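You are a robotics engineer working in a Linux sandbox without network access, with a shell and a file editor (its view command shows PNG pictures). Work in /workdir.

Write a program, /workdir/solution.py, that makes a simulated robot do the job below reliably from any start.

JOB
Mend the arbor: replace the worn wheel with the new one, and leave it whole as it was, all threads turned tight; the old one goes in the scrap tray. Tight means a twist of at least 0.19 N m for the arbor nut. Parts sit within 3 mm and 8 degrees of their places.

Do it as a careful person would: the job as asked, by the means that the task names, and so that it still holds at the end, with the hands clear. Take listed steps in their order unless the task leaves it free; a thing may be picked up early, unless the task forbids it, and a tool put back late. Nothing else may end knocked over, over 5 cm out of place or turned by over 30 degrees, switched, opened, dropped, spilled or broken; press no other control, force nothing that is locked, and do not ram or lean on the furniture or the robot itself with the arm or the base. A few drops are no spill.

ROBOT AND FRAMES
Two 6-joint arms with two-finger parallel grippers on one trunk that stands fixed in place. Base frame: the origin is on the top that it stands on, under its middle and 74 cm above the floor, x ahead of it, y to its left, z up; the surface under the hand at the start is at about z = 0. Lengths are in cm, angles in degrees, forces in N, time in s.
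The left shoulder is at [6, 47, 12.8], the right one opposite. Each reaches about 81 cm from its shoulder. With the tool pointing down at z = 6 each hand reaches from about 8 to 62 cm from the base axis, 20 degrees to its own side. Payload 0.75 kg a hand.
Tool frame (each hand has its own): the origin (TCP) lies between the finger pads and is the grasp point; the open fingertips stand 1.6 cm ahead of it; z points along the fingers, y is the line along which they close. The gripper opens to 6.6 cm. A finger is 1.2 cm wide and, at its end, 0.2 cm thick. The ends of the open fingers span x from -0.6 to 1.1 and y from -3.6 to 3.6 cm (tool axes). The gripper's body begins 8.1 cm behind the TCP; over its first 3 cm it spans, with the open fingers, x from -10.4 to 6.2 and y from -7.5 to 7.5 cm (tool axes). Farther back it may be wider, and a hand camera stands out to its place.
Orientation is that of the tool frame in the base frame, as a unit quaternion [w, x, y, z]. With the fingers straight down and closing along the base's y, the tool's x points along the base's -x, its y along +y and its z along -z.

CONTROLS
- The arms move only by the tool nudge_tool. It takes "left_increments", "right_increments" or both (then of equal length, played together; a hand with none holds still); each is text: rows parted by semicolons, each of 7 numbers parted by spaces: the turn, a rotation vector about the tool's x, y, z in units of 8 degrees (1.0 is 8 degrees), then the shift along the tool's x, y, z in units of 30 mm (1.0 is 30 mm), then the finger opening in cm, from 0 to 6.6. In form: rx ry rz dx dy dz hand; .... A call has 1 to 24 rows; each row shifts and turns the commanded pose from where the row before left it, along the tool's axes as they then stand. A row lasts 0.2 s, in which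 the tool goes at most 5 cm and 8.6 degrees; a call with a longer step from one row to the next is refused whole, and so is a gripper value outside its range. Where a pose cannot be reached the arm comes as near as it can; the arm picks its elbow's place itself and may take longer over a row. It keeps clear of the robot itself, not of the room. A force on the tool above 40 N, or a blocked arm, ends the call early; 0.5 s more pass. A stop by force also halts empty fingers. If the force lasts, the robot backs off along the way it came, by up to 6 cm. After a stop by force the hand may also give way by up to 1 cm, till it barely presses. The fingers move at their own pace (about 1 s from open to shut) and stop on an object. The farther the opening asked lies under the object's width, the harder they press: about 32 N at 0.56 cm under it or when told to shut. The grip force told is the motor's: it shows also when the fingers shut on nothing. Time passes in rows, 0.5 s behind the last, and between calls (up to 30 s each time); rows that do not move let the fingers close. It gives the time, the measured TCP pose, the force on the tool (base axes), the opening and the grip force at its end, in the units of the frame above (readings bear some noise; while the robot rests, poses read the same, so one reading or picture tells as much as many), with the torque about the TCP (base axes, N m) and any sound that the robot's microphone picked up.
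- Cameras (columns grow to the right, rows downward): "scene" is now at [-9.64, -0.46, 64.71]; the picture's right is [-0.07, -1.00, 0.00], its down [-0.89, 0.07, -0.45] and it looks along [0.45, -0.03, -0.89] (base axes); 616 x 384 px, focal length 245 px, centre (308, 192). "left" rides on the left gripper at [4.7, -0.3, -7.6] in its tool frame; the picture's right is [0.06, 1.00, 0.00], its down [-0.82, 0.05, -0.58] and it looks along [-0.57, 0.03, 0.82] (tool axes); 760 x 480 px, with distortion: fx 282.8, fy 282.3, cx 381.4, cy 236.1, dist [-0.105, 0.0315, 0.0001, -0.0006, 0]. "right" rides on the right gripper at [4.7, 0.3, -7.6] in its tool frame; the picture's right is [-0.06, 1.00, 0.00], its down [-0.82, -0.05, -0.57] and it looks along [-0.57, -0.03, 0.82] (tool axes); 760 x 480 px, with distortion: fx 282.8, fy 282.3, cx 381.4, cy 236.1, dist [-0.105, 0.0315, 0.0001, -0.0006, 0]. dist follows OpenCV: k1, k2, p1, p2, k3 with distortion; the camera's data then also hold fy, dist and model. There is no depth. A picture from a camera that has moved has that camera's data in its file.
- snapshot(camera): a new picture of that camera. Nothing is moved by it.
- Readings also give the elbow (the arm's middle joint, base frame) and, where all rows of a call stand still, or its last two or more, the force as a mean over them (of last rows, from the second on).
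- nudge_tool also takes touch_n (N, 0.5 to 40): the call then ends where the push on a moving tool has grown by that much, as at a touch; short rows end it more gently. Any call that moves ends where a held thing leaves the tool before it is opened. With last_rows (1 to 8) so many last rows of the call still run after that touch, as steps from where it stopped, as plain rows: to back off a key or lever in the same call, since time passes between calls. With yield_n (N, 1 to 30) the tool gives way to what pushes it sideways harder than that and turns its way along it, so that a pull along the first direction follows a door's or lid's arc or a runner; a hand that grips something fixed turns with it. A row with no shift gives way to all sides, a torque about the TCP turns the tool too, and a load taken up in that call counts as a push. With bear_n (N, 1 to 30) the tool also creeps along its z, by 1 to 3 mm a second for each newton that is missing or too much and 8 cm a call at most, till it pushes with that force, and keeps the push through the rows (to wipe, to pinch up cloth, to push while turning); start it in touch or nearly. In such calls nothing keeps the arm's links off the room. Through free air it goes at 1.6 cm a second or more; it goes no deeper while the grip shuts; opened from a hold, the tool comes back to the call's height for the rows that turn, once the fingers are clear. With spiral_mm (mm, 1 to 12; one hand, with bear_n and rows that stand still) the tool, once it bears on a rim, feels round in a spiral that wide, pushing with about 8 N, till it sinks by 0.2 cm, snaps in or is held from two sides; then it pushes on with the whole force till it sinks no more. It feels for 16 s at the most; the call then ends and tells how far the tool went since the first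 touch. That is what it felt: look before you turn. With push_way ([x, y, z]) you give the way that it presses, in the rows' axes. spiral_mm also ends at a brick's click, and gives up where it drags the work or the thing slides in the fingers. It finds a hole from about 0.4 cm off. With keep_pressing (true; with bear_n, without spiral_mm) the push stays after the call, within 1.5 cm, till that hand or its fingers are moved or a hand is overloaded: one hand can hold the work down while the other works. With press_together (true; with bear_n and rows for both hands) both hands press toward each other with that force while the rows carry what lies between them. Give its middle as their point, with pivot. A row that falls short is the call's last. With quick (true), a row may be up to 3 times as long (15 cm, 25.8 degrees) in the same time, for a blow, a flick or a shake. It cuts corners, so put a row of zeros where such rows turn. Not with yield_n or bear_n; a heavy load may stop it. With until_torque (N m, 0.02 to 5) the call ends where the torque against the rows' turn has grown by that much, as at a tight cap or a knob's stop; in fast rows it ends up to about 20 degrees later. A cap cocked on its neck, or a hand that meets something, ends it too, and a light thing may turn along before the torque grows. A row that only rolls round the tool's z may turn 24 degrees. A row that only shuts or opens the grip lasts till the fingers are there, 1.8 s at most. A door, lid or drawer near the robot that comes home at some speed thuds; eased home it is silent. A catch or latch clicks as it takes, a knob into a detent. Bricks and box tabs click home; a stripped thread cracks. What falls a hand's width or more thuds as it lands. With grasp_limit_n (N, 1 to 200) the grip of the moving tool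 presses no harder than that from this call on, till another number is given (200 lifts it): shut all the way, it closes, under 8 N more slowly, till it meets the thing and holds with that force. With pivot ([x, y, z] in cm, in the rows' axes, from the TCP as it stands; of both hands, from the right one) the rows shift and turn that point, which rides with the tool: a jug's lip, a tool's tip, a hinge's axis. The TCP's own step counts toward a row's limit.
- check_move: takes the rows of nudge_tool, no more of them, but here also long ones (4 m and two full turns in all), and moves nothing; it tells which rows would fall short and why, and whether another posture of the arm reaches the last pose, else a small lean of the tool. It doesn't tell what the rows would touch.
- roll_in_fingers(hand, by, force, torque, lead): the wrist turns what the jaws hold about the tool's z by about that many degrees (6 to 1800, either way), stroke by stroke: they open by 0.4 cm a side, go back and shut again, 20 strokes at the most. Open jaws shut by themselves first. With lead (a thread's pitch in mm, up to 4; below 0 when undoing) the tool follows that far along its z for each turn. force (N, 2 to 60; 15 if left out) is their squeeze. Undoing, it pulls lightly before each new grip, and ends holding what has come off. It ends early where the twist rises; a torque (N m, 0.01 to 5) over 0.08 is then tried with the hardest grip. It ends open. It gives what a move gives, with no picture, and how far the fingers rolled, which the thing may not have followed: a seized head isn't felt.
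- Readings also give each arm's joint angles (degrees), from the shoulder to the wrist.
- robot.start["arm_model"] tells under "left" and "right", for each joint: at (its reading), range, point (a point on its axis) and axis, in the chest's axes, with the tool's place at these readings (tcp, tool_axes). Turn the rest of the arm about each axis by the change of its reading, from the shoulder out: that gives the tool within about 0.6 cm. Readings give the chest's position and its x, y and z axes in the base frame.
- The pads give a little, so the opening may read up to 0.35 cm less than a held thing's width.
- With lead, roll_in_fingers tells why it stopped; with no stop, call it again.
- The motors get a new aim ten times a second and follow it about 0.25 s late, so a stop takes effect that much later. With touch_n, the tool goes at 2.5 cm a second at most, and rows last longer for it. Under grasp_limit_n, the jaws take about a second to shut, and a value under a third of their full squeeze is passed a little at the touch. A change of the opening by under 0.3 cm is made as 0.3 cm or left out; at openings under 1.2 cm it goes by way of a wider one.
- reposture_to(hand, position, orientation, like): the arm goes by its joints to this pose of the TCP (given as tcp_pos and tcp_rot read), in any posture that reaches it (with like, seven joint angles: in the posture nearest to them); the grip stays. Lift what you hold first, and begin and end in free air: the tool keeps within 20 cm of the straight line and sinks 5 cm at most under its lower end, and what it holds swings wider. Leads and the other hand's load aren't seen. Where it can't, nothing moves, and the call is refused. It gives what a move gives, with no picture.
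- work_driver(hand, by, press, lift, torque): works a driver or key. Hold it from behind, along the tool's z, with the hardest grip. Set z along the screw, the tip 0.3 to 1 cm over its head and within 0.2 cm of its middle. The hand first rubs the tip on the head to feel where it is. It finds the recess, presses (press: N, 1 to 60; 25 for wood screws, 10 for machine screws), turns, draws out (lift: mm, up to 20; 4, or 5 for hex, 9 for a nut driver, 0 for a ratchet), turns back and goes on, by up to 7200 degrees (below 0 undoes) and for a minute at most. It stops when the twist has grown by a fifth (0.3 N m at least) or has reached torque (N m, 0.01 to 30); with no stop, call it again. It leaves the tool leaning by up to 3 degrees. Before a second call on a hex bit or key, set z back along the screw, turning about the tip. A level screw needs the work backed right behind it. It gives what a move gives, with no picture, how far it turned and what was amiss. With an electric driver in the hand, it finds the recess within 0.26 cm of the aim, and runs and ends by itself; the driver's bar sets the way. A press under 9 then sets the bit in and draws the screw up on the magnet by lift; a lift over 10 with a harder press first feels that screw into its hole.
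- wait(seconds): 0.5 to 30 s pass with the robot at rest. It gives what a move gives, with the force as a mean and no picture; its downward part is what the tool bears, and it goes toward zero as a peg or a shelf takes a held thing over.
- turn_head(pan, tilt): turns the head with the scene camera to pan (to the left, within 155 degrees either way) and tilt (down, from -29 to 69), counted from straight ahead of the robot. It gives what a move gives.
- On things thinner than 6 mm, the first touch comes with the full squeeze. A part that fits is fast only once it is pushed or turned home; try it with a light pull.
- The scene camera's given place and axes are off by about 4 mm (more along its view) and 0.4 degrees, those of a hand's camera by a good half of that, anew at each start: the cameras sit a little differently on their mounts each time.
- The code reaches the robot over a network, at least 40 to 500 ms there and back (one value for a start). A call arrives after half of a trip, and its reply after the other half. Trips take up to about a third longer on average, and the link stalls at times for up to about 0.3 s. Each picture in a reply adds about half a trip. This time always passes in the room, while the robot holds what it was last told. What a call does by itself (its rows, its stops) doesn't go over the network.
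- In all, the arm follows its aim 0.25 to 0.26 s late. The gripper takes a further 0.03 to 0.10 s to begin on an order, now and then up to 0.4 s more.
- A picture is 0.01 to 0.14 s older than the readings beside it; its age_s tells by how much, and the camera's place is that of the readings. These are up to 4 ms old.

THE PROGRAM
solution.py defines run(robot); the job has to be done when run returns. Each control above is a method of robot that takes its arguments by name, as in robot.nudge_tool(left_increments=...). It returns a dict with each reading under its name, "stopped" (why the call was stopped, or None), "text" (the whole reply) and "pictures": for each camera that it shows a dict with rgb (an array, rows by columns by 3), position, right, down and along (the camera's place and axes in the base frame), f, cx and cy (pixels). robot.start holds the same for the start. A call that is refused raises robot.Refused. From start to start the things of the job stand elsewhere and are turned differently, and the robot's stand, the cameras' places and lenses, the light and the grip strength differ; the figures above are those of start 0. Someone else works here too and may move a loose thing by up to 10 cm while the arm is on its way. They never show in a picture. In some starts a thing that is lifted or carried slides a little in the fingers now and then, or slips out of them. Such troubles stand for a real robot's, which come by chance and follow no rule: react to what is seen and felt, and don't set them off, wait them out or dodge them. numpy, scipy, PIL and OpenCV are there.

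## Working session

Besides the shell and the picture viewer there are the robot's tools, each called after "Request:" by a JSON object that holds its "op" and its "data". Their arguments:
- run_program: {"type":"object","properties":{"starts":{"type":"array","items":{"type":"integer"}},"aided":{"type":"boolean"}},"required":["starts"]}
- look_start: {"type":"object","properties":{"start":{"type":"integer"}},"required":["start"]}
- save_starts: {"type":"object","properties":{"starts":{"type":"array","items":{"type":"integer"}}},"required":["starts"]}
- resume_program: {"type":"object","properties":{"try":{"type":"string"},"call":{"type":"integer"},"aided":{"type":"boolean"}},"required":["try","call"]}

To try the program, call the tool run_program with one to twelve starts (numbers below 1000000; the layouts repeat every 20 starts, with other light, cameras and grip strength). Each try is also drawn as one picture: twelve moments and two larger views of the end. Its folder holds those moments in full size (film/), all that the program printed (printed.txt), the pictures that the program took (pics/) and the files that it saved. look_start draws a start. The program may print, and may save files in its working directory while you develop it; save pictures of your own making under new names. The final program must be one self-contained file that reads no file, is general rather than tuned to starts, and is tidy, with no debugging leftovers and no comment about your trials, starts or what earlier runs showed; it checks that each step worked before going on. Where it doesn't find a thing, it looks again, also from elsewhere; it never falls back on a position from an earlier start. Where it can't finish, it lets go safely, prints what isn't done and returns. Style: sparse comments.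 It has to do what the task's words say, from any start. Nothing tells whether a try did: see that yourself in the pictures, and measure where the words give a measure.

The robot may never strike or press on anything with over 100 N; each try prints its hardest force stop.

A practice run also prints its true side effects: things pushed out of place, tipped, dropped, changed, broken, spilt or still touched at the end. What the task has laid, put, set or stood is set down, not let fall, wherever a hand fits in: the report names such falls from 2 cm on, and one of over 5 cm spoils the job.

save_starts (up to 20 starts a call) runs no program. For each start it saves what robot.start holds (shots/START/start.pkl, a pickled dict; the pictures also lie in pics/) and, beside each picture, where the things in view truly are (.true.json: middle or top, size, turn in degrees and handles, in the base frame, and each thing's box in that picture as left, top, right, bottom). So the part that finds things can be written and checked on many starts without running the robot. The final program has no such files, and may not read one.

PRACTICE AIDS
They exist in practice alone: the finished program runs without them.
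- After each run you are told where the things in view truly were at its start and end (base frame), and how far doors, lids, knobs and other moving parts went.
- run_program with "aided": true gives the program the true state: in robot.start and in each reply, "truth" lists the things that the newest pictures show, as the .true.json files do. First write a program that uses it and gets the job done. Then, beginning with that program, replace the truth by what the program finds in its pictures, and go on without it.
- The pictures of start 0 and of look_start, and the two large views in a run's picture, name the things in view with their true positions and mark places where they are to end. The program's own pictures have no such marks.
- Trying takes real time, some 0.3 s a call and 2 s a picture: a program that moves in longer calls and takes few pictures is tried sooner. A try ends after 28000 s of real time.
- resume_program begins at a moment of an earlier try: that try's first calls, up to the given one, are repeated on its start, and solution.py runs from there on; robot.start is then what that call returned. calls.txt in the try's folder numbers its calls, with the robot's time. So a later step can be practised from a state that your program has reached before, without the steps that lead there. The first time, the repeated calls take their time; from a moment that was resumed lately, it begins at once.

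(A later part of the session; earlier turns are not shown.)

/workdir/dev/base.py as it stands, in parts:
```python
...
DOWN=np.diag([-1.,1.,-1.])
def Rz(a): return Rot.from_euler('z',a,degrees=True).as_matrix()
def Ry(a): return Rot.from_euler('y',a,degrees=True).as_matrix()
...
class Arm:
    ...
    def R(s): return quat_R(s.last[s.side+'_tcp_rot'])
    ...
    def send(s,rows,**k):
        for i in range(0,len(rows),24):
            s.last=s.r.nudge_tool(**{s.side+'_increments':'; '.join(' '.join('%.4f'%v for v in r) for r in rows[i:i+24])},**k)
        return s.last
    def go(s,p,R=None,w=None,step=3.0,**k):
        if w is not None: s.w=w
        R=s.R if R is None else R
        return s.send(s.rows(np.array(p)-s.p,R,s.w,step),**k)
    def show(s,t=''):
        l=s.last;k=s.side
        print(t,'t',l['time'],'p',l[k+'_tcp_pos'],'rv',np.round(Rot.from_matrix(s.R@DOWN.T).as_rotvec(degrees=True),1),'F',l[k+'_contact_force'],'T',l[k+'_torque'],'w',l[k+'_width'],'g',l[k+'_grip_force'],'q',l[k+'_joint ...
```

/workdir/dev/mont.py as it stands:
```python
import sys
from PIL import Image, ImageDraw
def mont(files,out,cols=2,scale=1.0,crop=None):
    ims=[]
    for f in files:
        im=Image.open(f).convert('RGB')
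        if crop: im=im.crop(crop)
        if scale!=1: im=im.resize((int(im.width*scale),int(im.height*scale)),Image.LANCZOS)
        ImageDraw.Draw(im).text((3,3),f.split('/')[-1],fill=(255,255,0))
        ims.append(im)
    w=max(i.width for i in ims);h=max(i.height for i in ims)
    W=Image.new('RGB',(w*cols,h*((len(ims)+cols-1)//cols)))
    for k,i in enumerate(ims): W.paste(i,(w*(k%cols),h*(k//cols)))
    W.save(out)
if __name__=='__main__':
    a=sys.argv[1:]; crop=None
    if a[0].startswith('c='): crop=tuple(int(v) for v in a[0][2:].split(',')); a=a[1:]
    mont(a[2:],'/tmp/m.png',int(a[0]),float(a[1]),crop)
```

View /tmp/a.png

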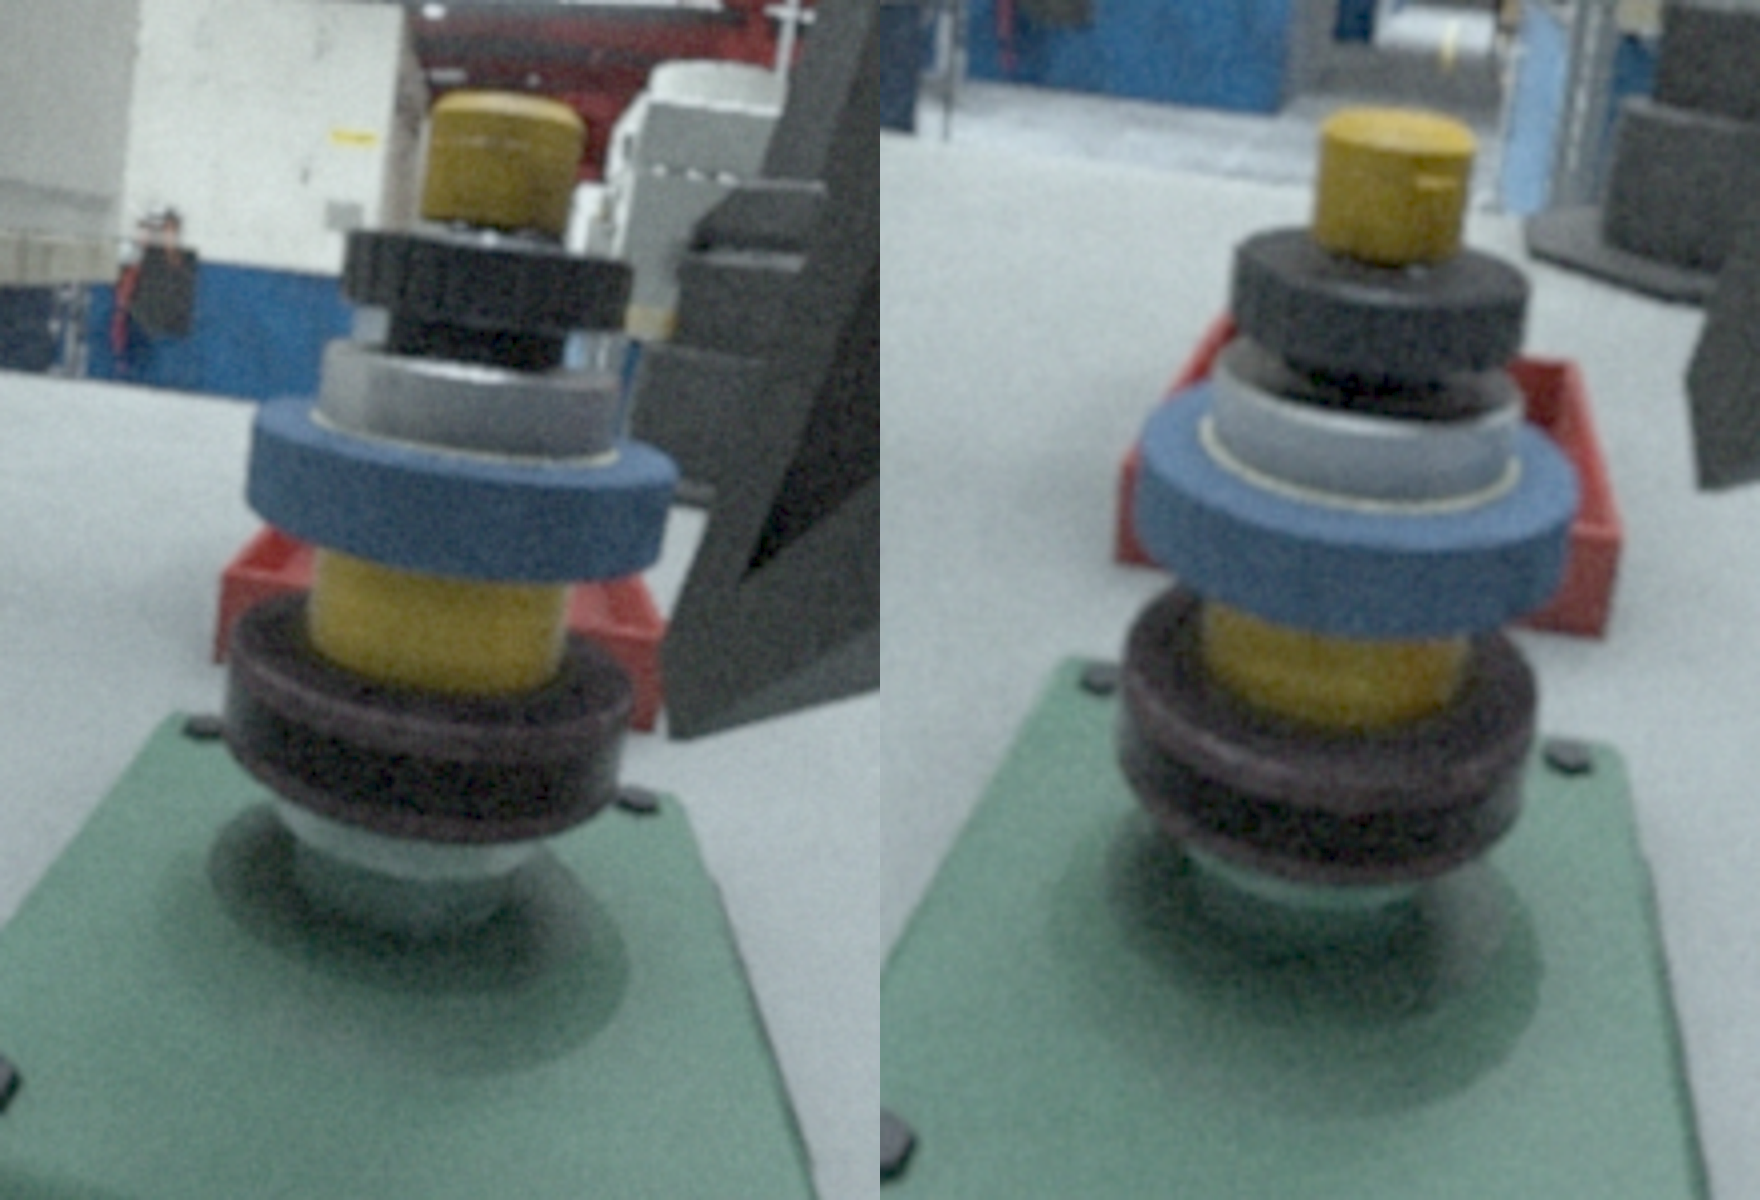

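View /tmp/b.png

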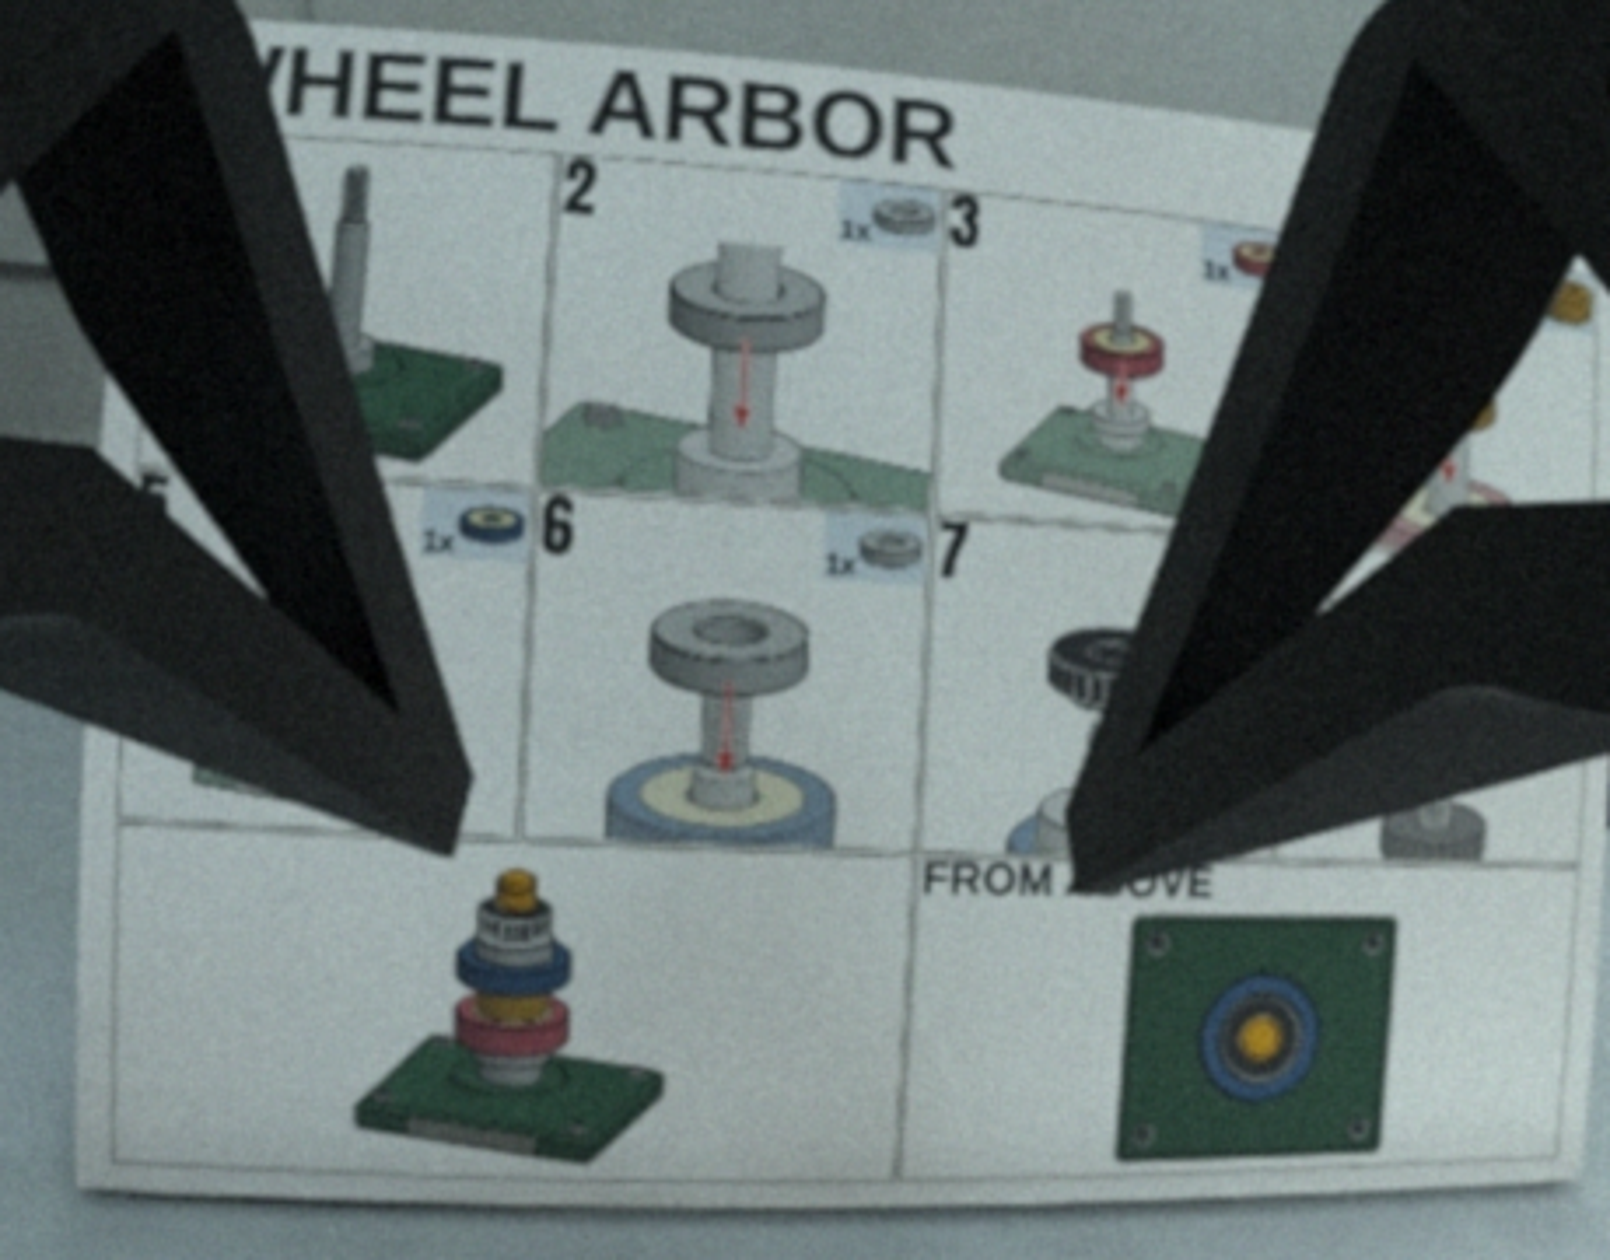

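```bash
cd /workdir; cat >> dev/base.py <<'EOF'
LOG=[]
def snap(A,tag='',cam=None):
    r=A.r.snapshot(camera=cam or A.side)
    pic=r['pictures'][cam or A.side]
    LOG.append(dict(tag=tag,side=A.side,pic=pic,read={k:v for k,v in A.last.items() if k not in('pictures','text')},truth=r.get('truth')))
    return pic
def dump(): pickle.dump(LOG,open('log.pkl','wb'))
EOF
cat dev/base.py > solution.py; cat >> solution.py <<'EOF'
def run(robot):
    L=Arm(robot,'left'); R=Arm(robot,'right')
    r=R.go([22,-28,28],DOWN); L.last=r
    L.go([22,10,20],DOWN); L.show(); snap(L,'a')
    for ax,name in ((3,'x'),(4,'y'),(5,'z')):
        for sg,n in ((1,6),(-1,12),(1,6)):
            for i in range(n):
                row=[0,0,0,0,0,0,6.6]; row[ax]=sg*0.15/3
                L.send([row]); L.show(name+str(sg))
                if i%3==2: snap(L,name+str(sg))
    for a in (-90,-45,45,90,0):
        L.go([22,10,20],Rz(a)@DOWN); L.show(); snap(L,'roll')
    for p in ([18,10,18],[26,10,18],[22,15,18],[22,5,18],[22,10,16],[22,10,28],[14,10,18]):
        L.go(p,DOWN); L.show(); snap(L,'pos')
    L.go([14,10,8],DOWN@Ry(-10)); L.show(); snap(L,'label')
    L.go([14,10,20],DOWN); 
    L.go([36,-5,26],DOWN@Ry(-30)); L.show(); snap(L,'leaf')
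    L.go([40,-7,26],DOWN@Ry(-35)); L.show(); snap(L,'leaf')
    L.go([22,10,24],DOWN)
    L.go([11,16.3,10],DOWN); L.show(); snap(L,'new')
    L.go([10,16.3,5],DOWN); L.show(); snap(L,'new')
    dump()
EOF
```

```text
(no output)
```

Request:
{"op": "run_program", "data": {"starts": [0], "aided": true}}

```text
start 0: the program ran to its end; ended at 98 s after 135 calls; force stops 0; side effects: none; picture: runs/004_start0/film.png
truly, at the start (base frame, cm): new wheel middle [9.7, 16.3, 0.8], turned 22.0 degrees; blue wheel middle [22.0, 10.0, 8.5], turned -90.0 degrees; arbor flange middle [22.0, 10.0, 9.6], turned -90.0 degrees; arbor nut middle [22.0, 10.0, 10.9], turned -90.0 degrees; thread cap middle [22.0, 10.0, 12.7], turned -90.0 degrees; worn wheel middle [22.0, 10.0, 5.2], turned -90.0 degrees; scrap tray top [22.0, -10.0, 0.4], turned -90.0 degrees; scrap tray middle [22.0, -10.0, 1.4], turned -90.0 degrees; leaflet middle [54.9, 2.7, 13.3], turned -80.0 degrees
truly, at the end (base frame, cm): arbor flange middle [22.0, 10.0, 3.9], turned -90.0 degrees; new wheel middle [9.7, 16.3, 0.8], turned 22.0 degrees; wheel spacer middle [22.0, 10.0, 6.9], turned -90.0 degrees; blue wheel middle [22.0, 10.0, 8.5], turned -90.0 degrees; arbor flange middle [22.0, 10.0, 9.6], turned -90.0 degrees; arbor nut middle [22.0, 10.0, 10.9], turned -90.0 degrees; thread cap middle [22.0, 10.0, 12.7], turned -90.0 degrees; worn wheel middle [22.0, 10.0, 5.2], turned -90.0 degrees; scrap tray top [22.0, -10.0, 0.4], turned -90.0 degrees; scrap tray middle [22.0, -10.0, 1.4], turned -90.0 degrees
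-0.2   0.  -45.6] F [3.0, -6.4, 1.2] T [0.01, -0.11, -0.01] w 6.6 g 0.0 q [66.5, 8.3, 0.0, 84.8, 0.1, 86.7, 20.9] stop None
 t 71.4 p [22.01, 10.07, 20.04] rv [-0.1  0.1 45.2] F [1.8, -4.3, -0.3] T [-0.03, -0.07, 0.01] w 6.6 g 0.0 q [66.5, 8.3, 0.0, 84.8, 0.1, 86.7, 111.6] stop None
 t 73.4 p [22.04, 10.09, 20.04] rv [ 0.   0.1 90. ] F [2.1, -5.8, 0.9] T [0.1, 0.12, 0.02] w 6.6 g 0.1 q [66.5, 8.3, 0.0, 84.8, 0.0, 86.7, 156.4] stop None
 t 76.5 p [21.92, 10.15, 20.03] rv [ 0.2 -0.2  0.7] F [0.7, -1.0, -1.0] T [0.05, 0.15, 0.0] w 6.6 g 0.1 q [66.7, 8.3, 0.0, 84.8, -0.2, 87.0, 67.4] stop None
 t 77.6 p [18.13, 9.82, 17.93] rv [ 0.  -0.1 -0.5] F [2.6, -9.3, 1.7] T [0.18, 0.02, -0.03] w 6.6 g 0.0 q [72.0, 6.6, 0.0, 91.1, -0.1, 82.3, 71.5] stop None
 t 78.9 p [25.82, 10.34, 18.52] rv [-0.6 -0.2  0.1] F [-4.3, 6.8, -1.6] T [-0.07, -0.13, 0.02] w 6.6 g 0.1 q [61.6, 11.0, 0.0, 84.0, 0.1, 84.4, 61.6] stop None
 t 80.2 p [22.28, 14.65, 17.74] rv [ 0.3  0.5 -0.1] F [3.7, -6.6, 1.3] T [0.15, 0.1, 0.01] w 6.6 g 0.0 q [63.1, 1.7, 0.0, 97.8, 0.3, 81.2, 63.0] stop None
 t 81.7 p [21.8, 5.38, 18.32] rv [-0.3  0.  -0.1] F [-3.2, 7.2, -2.1] T [-0.15, 0.0, -0.01] w 6.6 g 0.0 q [69.2, 17.0, 0.0, 75.8, 0.2, 87.0, 69.0] stop None
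 t 82.8 p [22.02, 9.53, 15.57] rv [0.5 0.1 0.5] F [3.1, -8.8, 0.4] T [0.12, 0.11, 0.0] w 6.6 g 0.1 q [66.8, 10.7, 0.0, 90.1, 0.0, 79.7, 67.2] stop None
 t 84.5 p [21.83, 10.31, 28.04] rv [ 0.  -0.1  0. ] F [-1.0, 3.7, -4.4] T [-0.16, -0.03, -0.02] w 6.6 g 0.1 q [66.7, 9.2, 0.0, 68.2, 0.0, 102.5, 66.7] stop None
 t 86.2 p [14.13, 9.8, 17.99] rv [ 0.2 -0.2 -0.1] F [1.3, -8.6, 2.0] T [0.12, 0.09, -0.01] w 6.6 g 0.3 q [77.8, 4.8, 0.0, 93.3, -0.2, 82.1, 77.7] stop None
 t 87.8 p [14.11, 9.93, 8.93] rv [ -1.  -10.1   0. ] F [-0.3, -0.5, 3.5] T [0.14, 0.06, 0.06] w 6.6 g 0.0 q [82.9, 7.8, 0.0, 108.1, -11.2, 62.1, 87.9] stop None
 t 91.8 p [31.89, -2.21, 25.77] rv [ -1.2 -24.3   0.3] F [-1.1, 3.5, 0.6] T [-0.14, 0.01, -0.09] w 6.6 g 0.2 q [70.1, 46.9, 0.0, 13.0, -23.7, 108.8, 60.4] stop None
 t 92.7 p [31.89, -2.19, 25.63] rv [ -0.9 -24.2   0.5] F [-0.3, 2.7, 0.4] T [-0.18, -0.02, -0.06] w 6.6 g 0.2 q [70.1, 47.2, 0.0, 12.7, -23.8, 109.0, 60.5] stop None
 t 96.8 p [11.0, 16.32, 10.24] rv [-0.2  0.1  0. ] F [1.9, -7.8, 0.1] T [0.14, 0.01, 0.0] w 6.6 g 0.2 q [80.7, -3.8, 0.0, 119.3, 0.2, 64.3, 80.6] stop None
 t 97.9 p [10.08, 16.15, 5.58] rv [-1.1  0.   0.1] F [-0.4, -1.6, 2.6] T [0.11, 0.07, 0.04] w 6.6 g 0.1 q [82.3, 0.3, 0.0, 124.7, 0.3, 53.8, 82.2] stop None
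```

```bash
cd /workdir/runs/004_start0; head -73 printed.txt | cut -d' ' -f1,5-7,8-40 | sed 's/T \[.*q/q/; s/stop None//' ; ls pics/*.png | tail -4; python3 /workdir/dev/mont.py 2 1.2 $(ls pics/*.png | tail -5)
```

```text
 [22.11, 9.98, 20.44] rv [-0.2 -0.2 -0.1] F [0.1, -1.0, 3.1] q [66.5, 8.4, 0.0, 83.9, -0.1, 87.4, 66.3] 
x1 [22.05, 9.94, 20.24] rv [-0.2 -0.5 -0.1] F [0.5, -2.2, 2.3] q [66.7, 8.4, 0.0, 84.2, -0.3, 87.0, 66.7] 
x1 [21.88, 9.88, 20.26] rv [-0.2 -0.5 -0.1] F [1.1, -1.8, 2.3] q [67.0, 8.4, 0.0, 84.2, -0.3, 87.0, 66.8] 
x1 [21.73, 9.89, 20.17] rv [ 0.  -0.5 -0.1] F [1.1, -1.5, 1.8] q [67.2, 8.4, 0.0, 84.4, -0.3, 87.0, 67.1] 
x1 [21.6, 9.84, 20.14] rv [ 0.  -0.5 -0.1] F [1.4, -3.5, 2.9] q [67.4, 8.4, 0.0, 84.4, -0.3, 87.0, 67.3] 
x1 [21.47, 9.9, 20.02] rv [ 0.2 -0.3 -0.1] F [2.1, -4.2, 2.8] q [67.5, 8.4, 0.0, 84.7, -0.3, 87.0, 67.4] 
x1 [21.34, 9.84, 19.98] rv [ 0.2 -0.3  0. ] F [1.7, -5.2, 2.7] q [67.7, 8.4, 0.0, 84.7, -0.3, 86.9, 67.7] 
x-1 [21.34, 9.84, 19.97] rv [ 0.2 -0.3  0. ] F [1.4, -3.1, 3.0] q [67.7, 8.4, 0.0, 84.7, -0.3, 86.9, 67.7] 
x-1 [21.34, 9.82, 19.97] rv [ 0.2 -0.3  0. ] F [0.3, -4.1, 2.7] q [67.7, 8.4, 0.0, 84.7, -0.3, 86.9, 67.7] 
x-1 [21.49, 9.87, 19.95] rv [ 0.2 -0.3  0. ] F [-0.4, 0.8, -0.2] q [67.5, 8.4, 0.0, 84.7, -0.3, 86.9, 67.5] 
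x-1 [21.61, 9.92, 19.97] rv [ 0.2 -0.3 -0.1] F [0.0, 0.7, 0.4] q [67.3, 8.4, 0.0, 84.7, -0.3, 86.9, 67.2] 
x-1 [21.69, 9.96, 19.98] rv [ 0.2 -0.3 -0.1] F [-1.2, 3.6, 0.0] q [67.2, 8.4, 0.0, 84.7, -0.3, 86.9, 67.1] 
x-1 [21.88, 10.02, 19.96] rv [ 0.2 -0.3 -0.1] F [-2.8, 5.2, -2.0] q [66.9, 8.4, 0.0, 84.7, -0.3, 86.9, 66.9] 
x-1 [21.99, 9.97, 20.01] rv [ 0.1 -0.3 -0.1] F [-3.6, 6.7, -3.8] q [66.8, 8.5, 0.0, 84.5, -0.3, 86.9, 66.7] 
x-1 [22.15, 10.0, 20.02] rv [ 0.1 -0.3  0. ] F [-2.1, 6.5, -3.5] q [66.6, 8.6, 0.0, 84.4, -0.3, 86.9, 66.5] 
x-1 [22.37, 10.02, 20.01] rv [ 0.  -0.3  0. ] F [-3.7, 6.6, -3.5] q [66.3, 8.7, 0.0, 84.3, -0.3, 86.9, 66.3] 
x-1 [22.42, 9.96, 20.01] rv [ 0.  -0.3  0. ] F [-3.7, 6.4, -3.3] q [66.2, 8.8, 0.0, 84.1, -0.3, 86.9, 66.2] 
x-1 [22.66, 10.03, 20.0] rv [ 0.  -0.3  0. ] F [-3.1, 7.2, -2.5] q [65.9, 8.9, 0.0, 84.0, -0.3, 87.0, 65.9] 
x-1 [22.78, 9.99, 20.04] rv [ 0.  -0.3  0. ] F [-2.8, 6.6, -3.1] q [65.8, 9.1, 0.0, 83.7, -0.3, 87.1, 65.7] 
x1 [22.78, 9.99, 20.04] rv [ 0.  -0.3  0. ] F [-1.6, 3.4, -1.6] q [65.8, 9.1, 0.0, 83.7, -0.3, 87.0, 65.7] 
x1 [22.7, 9.95, 20.04] rv [ 0.  -0.3  0. ] F [-0.6, 2.8, -0.9] q [65.9, 9.1, 0.0, 83.7, -0.3, 87.0, 65.8] 
x1 [22.61, 9.9, 20.06] rv [ 0.  -0.3  0. ] F [1.5, -2.1, 0.7] q [66.1, 9.1, 0.0, 83.7, -0.3, 87.0, 66.0] 
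x1 [22.5, 9.88, 20.04] rv [ 0.  -0.3  0. ] F [1.6, -1.8, 1.0] q [66.2, 9.1, 0.0, 83.7, -0.3, 87.0, 66.2] 
x1 [22.28, 9.77, 20.04] rv [ 0.  -0.3 -0.1] F [1.7, -2.8, 1.5] q [66.5, 9.1, 0.0, 83.7, -0.3, 87.0, 66.5] 
x1 [22.19, 9.78, 20.01] rv [ 0.1 -0.3 -0.1] F [2.0, -4.4, 2.4] q [66.7, 9.1, 0.0, 83.8, -0.3, 87.0, 66.6] 
y1 [22.1, 9.94, 19.69] rv [ 0.6 -0.1 -0.1] F [3.4, -7.3, 1.7] q [66.7, 9.1, 0.0, 84.4, -0.3, 87.0, 66.6] 
y1 [22.09, 9.98, 19.64] rv [ 0.7 -0.1 -0.1] F [3.4, -7.8, 1.6] q [66.7, 9.1, 0.0, 84.5, -0.3, 87.0, 66.6] 
y1 [22.03, 10.09, 19.5] rv [ 0.8  0.  -0.1] F [3.0, -9.9, 2.0] q [66.7, 9.0, 0.0, 84.9, -0.3, 86.8, 66.6] 
y1 [21.99, 10.26, 19.6] rv [ 0.7 -0.1 -0.1] F [3.5, -9.2, 1.7] q [66.6, 8.6, 0.0, 85.3, -0.3, 86.8, 66.6] 
y1 [21.99, 10.39, 19.56] rv [0.8 0.  0. ] F [4.5, -8.4, 2.3] q [66.6, 8.4, 0.0, 85.6, -0.3, 86.7, 66.5] 
y1 [21.99, 10.53, 19.55] rv [0.8 0.  0. ] F [4.2, -8.0, 2.5] q [66.5, 8.1, 0.0, 85.9, -0.3, 86.7, 66.4] 
y-1 [21.99, 10.53, 19.55] rv [0.8 0.  0. ] F [1.9, -4.6, 0.7] q [66.5, 8.1, 0.0, 85.9, -0.3, 86.7, 66.4] 
y-1 [21.99, 10.53, 19.55] rv [0.8 0.  0. ] F [0.6, -1.6, -1.1] q [66.5, 8.1, 0.0, 85.9, -0.3, 86.7, 66.4] 
y-1 [22.05, 10.46, 19.67] rv [ 0.6 -0.1  0. ] F [-1.7, 4.2, -2.7] q [66.5, 8.1, 0.0, 85.7, -0.3, 86.7, 66.4] 
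y-1 [22.07, 10.36, 19.8] rv [ 0.3 -0.2  0. ] F [-1.8, 5.0, -3.6] q [66.5, 8.1, 0.0, 85.5, -0.3, 86.7, 66.4] 
y-1 [22.09, 10.21, 20.02] rv [ 0.  -0.5  0. ] F [-3.3, 7.7, -3.3] q [66.5, 8.2, 0.0, 85.0, -0.3, 86.7, 66.5] 
y-1 [22.06, 10.09, 19.97] rv [ 0.  -0.5  0. ] F [-2.5, 6.5, -2.9] q [66.7, 8.4, 0.0, 84.8, -0.3, 86.7, 66.6] 
y-1 [22.11, 9.94, 20.07] rv [ 0.  -0.5  0. ] F [-2.7, 7.8, -2.8] q [66.7, 8.7, 0.0, 84.2, -0.3, 87.0, 66.6] 
y-1 [22.0, 9.77, 20.07] rv [ 0.  -0.5 -0.1] F [-3.2, 6.6, -3.8] q [66.9, 8.9, 0.0, 84.0, -0.3, 87.0, 66.8] 
y-1 [22.06, 9.65, 20.08] rv [ 0.  -0.5 -0.1] F [-2.6, 7.1, -2.7] q [66.9, 9.2, 0.0, 83.5, -0.3, 87.2, 66.8] 
y-1 [22.11, 9.5, 20.07] rv [ 0.1 -0.5 -0.1] F [-2.8, 7.1, -3.7] q [66.9, 9.5, 0.0, 83.1, -0.3, 87.3, 66.8] 
y-1 [22.09, 9.34, 20.04] rv [ 0.1 -0.5 -0.1] F [-3.4, 6.8, -2.8] q [67.0, 9.8, 0.0, 82.8, -0.3, 87.4, 66.9] 
y-1 [22.05, 9.23, 20.0] rv [ 0.1 -0.3 -0.1] F [-3.0, 6.4, -3.2] q [67.1, 10.0, 0.0, 82.6, -0.3, 87.4, 67.0] 
y1 [22.05, 9.23, 19.99] rv [ 0.1 -0.3 -0.1] F [-1.0, 4.5, -1.3] q [67.1, 10.0, 0.0, 82.6, -0.3, 87.4, 67.0] 
y1 [22.05, 9.23, 19.99] rv [ 0.1 -0.3 -0.1] F [1.4, -3.4, 1.8] q [67.1, 10.0, 0.0, 82.6, -0.3, 87.4, 67.0] 
y1 [21.99, 9.36, 19.77] rv [ 0.5 -0.2 -0.1] F [2.3, -6.5, 2.5] q [67.1, 10.0, 0.0, 83.0, -0.3, 87.4, 67.0] 
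y1 [21.99, 9.46, 19.67] rv [ 0.6 -0.1 -0.1] F [2.9, -7.3, 2.6] q [67.1, 10.0, 0.0, 83.2, -0.3, 87.4, 67.0] 
y1 [22.03, 9.52, 19.56] rv [ 0.8 -0.1 -0.1] F [3.4, -8.9, 2.1] q [67.0, 10.0, 0.0, 83.5, -0.3, 87.3, 66.9] 
y1 [21.96, 9.67, 19.51] rv [ 0.8  0.  -0.1] F [3.3, -8.9, 2.6] q [67.0, 9.6, 0.0, 84.0, -0.3, 87.2, 66.9] 
z1 [21.95, 9.68, 19.43] rv [ 0.8 -0.1 -0.1] F [4.1, -9.6, 1.6] q [67.0, 9.6, 0.0, 84.1, -0.3, 86.9, 66.9] 
z1 [21.95, 9.69, 19.25] rv [ 0.7 -0.1 -0.1] F [3.1, -7.8, 2.3] q [67.0, 9.6, 0.0, 84.4, -0.3, 86.6, 66.9] 
z1 [21.95, 9.68, 19.14] rv [ 0.7 -0.1 -0.1] F [3.2, -8.7, 2.4] q [67.0, 9.6, 0.0, 84.7, -0.3, 86.3, 66.9] 
z1 [21.93, 9.69, 18.98] rv [ 0.8 -0.1 -0.1] F [2.2, -7.4, 2.3] q [67.0, 9.6, 0.0, 85.0, -0.3, 86.0, 66.9] 
z1 [22.02, 9.73, 18.89] rv [ 0.7 -0.1 -0.1] F [3.0, -7.8, 2.1] q [66.9, 9.6, 0.0, 85.2, -0.3, 85.8, 66.8] 
z1 [22.01, 9.75, 18.76] rv [ 0.7 -0.1 -0.1] F [3.3, -7.9, 1.5] q [66.9, 9.6, 0.0, 85.4, -0.3, 85.6, 66.8] 
z-1 [22.01, 9.74, 18.76] rv [ 0.7 -0.1 -0.1] F [2.7, -6.6, 1.2] q [66.9, 9.6, 0.0, 85.4, -0.3, 85.6, 66.8] 
z-1 [22.01, 9.74, 18.76] rv [ 0.7 -0.1 -0.1] F [2.5, -6.0, -1.2] q [66.9, 9.6, 0.0, 85.4, -0.3, 85.6, 66.8] 
z-1 [21.96, 9.85, 18.78] rv [ 1.1  0.1 -0.1] F [0.2, -2.8, -2.8] q [66.9, 9.6, 0.0, 85.4, -0.3, 86.0, 66.8] 
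z-1 [21.96, 9.83, 18.9] rv [ 1.1  0.1 -0.1] F [-0.2, -0.1, -3.5] q [66.9, 9.6, 0.0, 85.2, -0.3, 86.2, 66.8] 
z-1 [21.99, 9.89, 18.91] rv [ 1.3  0.1 -0.1] F [0.3, -1.3, -3.5] q [66.9, 9.6, 0.0, 85.1, -0.3, 86.4, 66.8] 
z-1 [22.0, 9.89, 19.1] rv [ 1.3  0.1 -0.1] F [0.6, -1.1, -3.3] q [66.9, 9.6, 0.0, 84.8, -0.3, 86.8, 66.8] 
z-1 [21.99, 9.9, 19.21] rv [ 1.3  0.1 -0.1] F [0.8, -0.7, -4.6] q [66.8, 9.6, 0.0, 84.6, -0.3, 87.0, 66.8] 
z-1 [21.99, 9.88, 19.43] rv [ 1.3  0.1 -0.1] F [-0.1, -1.6, -4.8] q [66.8, 9.6, 0.0, 84.2, -0.3, 87.4, 66.8] 
z-1 [22.01, 9.86, 19.54] rv [ 1.3  0.1 -0.1] F [0.2, -0.9, -4.1] q [66.8, 9.6, 0.0, 84.0, -0.3, 87.6, 66.8] 
z-1 [21.97, 9.92, 19.72] rv [1.3 0.1 0. ] F [1.3, -1.8, -4.3] q [66.8, 9.5, 0.0, 83.7, -0.3, 87.9, 66.8] 
z-1 [22.01, 9.91, 19.83] rv [1.3 0.1 0. ] F [1.3, -0.3, -3.9] q [66.8, 9.5, 0.0, 83.5, -0.3, 88.1, 66.8] 
z-1 [22.01, 9.86, 20.04] rv [1.1 0.1 0. ] F [0.5, -0.1, -3.6] q [66.8, 9.5, 0.0, 83.1, -0.3, 88.4, 66.8] 
z1 [22.01, 9.86, 20.04] rv [1.1 0.1 0. ] F [1.5, -4.4, -2.6] q [66.8, 9.5, 0.0, 83.1, -0.3, 88.4, 66.8] 
z1 [22.03, 9.82, 20.04] rv [1. 0. 0.] F [2.7, -5.7, 0.6] q [66.8, 9.5, 0.0, 83.1, -0.3, 88.3, 66.8] 
z1 [22.03, 9.76, 20.04] rv [0.8 0.  0. ] F [2.6, -6.7, 0.7] q [66.8, 9.5, 0.0, 83.1, -0.3, 88.1, 66.8] 
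z1 [22.08, 9.72, 19.94] rv [ 0.7 -0.1 -0.1] F [2.8, -7.6, 3.0] q [66.8, 9.5, 0.0, 83.3, -0.3, 87.8, 66.8] 
z1 [22.04, 9.76, 19.77] rv [ 0.8 -0.1 -0.1] F [3.3, -8.9, 1.7] q [66.8, 9.5, 0.0, 83.6, -0.3, 87.6, 66.8] 
z1 [22.06, 9.75, 19.65] rv [ 0.7 -0.1 -0.1] F [3.8, -8.1, 2.1] q [66.9, 9.5, 0.0, 83.9, -0.3, 87.2, 66.8] 
pics/144_left.png
pics/146_left.png
pics/150_left.png
pics/153_left.png
```

View /tmp/m.png

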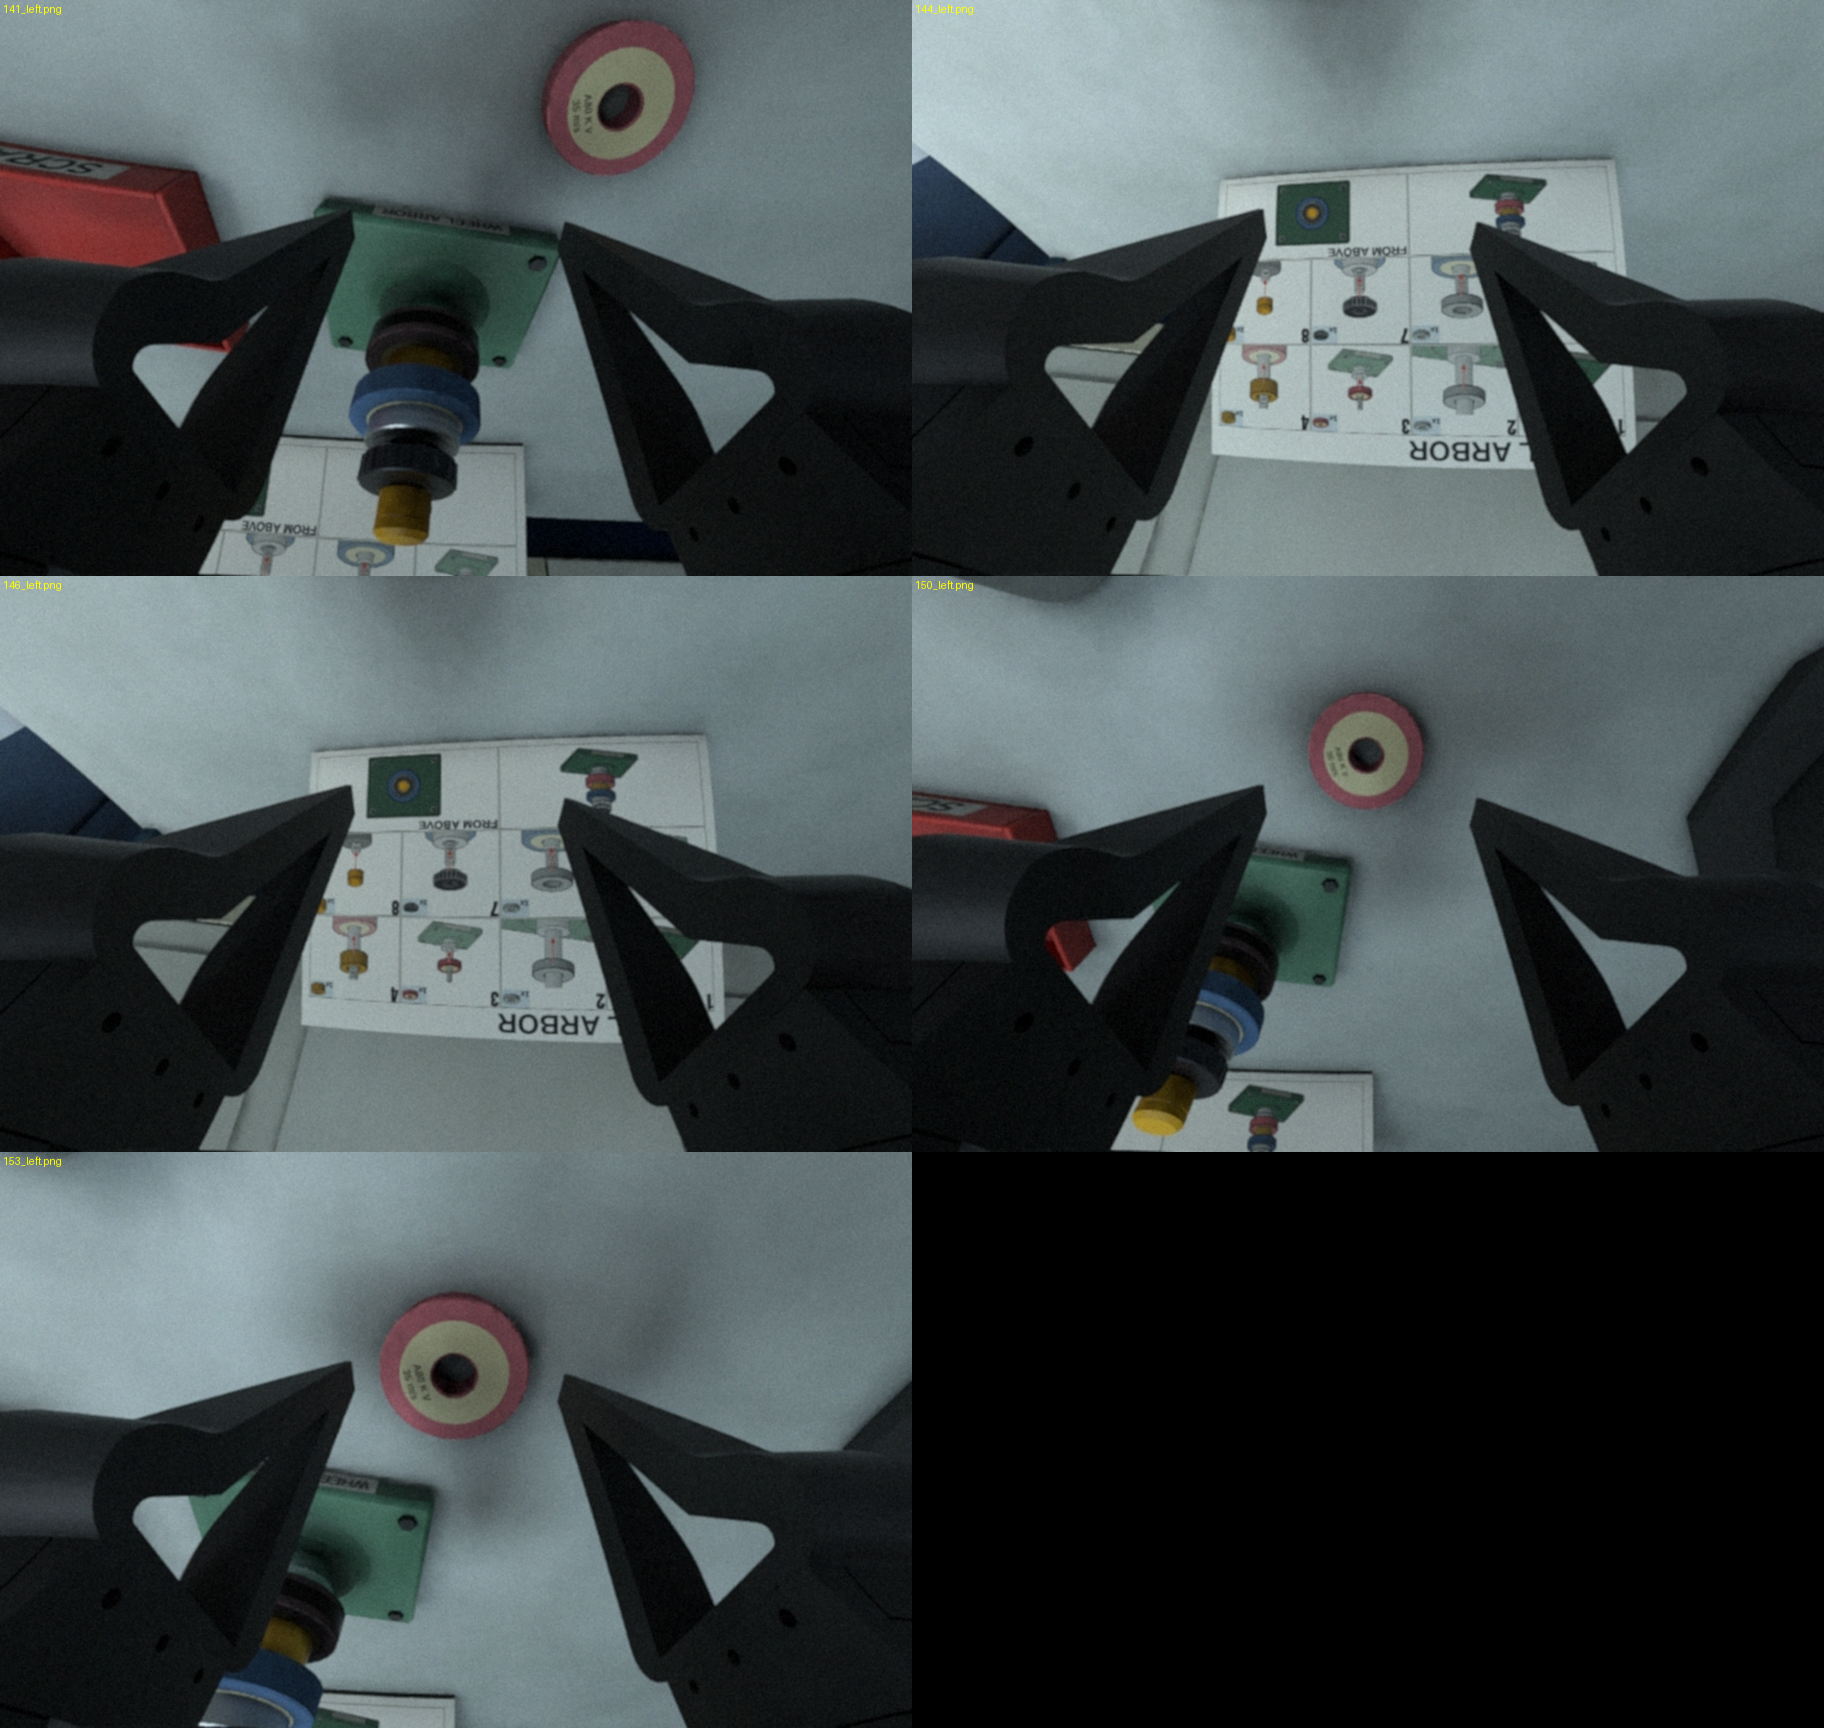

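```bash
cd /workdir; cat > dev/cam.py <<'EOF'
import numpy as np, cv2, pickle
from scipy.spatial.transform import Rotation as Rot
def camR(pic): 
    M=np.array([pic['right'],pic['down'],pic['along']],float).T
    u,_,v=np.linalg.svd(M); return u@v
def proj(pic,Rc,pc,P):
    Q=(np.asarray(P,float)-pc)@Rc
    x=Q[...,0]/Q[...,2];y=Q[...,1]/Q[...,2]
    d=pic.get('dist')
    if d is not None:
        r2=x*x+y*y;k=1+d[0]*r2+d[1]*r2*r2+d[4]*r2**3
        x,y=x*k+2*d[2]*x*y+d[3]*(r2+2*x*x),y*k+d[2]*(r2+2*y*y)+2*d[3]*x*y
    return np.stack([pic['f']*x+pic['cx'],pic.get('fy',pic['f'])*y+pic['cy']],-1)
def rectify(pic,Rc,pc,c,z,half=8,s=40):
    g=np.arange(-half,half,1/s)
    Y,X=np.meshgrid(-g+c[1],-g+c[0])
    uv=proj(pic,Rc,pc,np.stack([X,Y,0*X+z],-1)).astype(np.float32)
    return cv2.remap(pic['rgb'],uv[...,0],uv[...,1],cv2.INTER_CUBIC)
EOF
python3 -c "
import sys;sys.path.insert(0,'dev')
from cam import *
L=pickle.load(open('runs/004_start0/log.pkl','rb'))
print(len(L),[l['tag'] for l in L])
ims=[]
for i in (0,25,28,30,31,34):
    p=L[i]['pic']; im=rectify(p,camR(p),p['position'],(22,10),1.2,9,32)
    ims.append((255*(im/255.)**.6).astype(np.uint8))
cv2.imwrite('/tmp/m.png',np.vstack([np.hstack(ims[:3]),np.hstack(ims[3:])])[...,::-1])
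"
```

```text
42 ['a', 'x1', 'x1', 'x-1', 'x-1', 'x-1', 'x-1', 'x1', 'x1', 'y1', 'y1', 'y-1', 'y-1', 'y-1', 'y-1', 'y1', 'y1', 'z1', 'z1', 'z-1', 'z-1', 'z-1', 'z-1', 'z1', 'z1', 'roll', 'roll', 'roll', 'roll', 'roll', 'pos', 'pos', 'pos', 'pos', 'pos', 'pos', 'pos', 'label', 'leaf', 'leaf', 'new', 'new']
```

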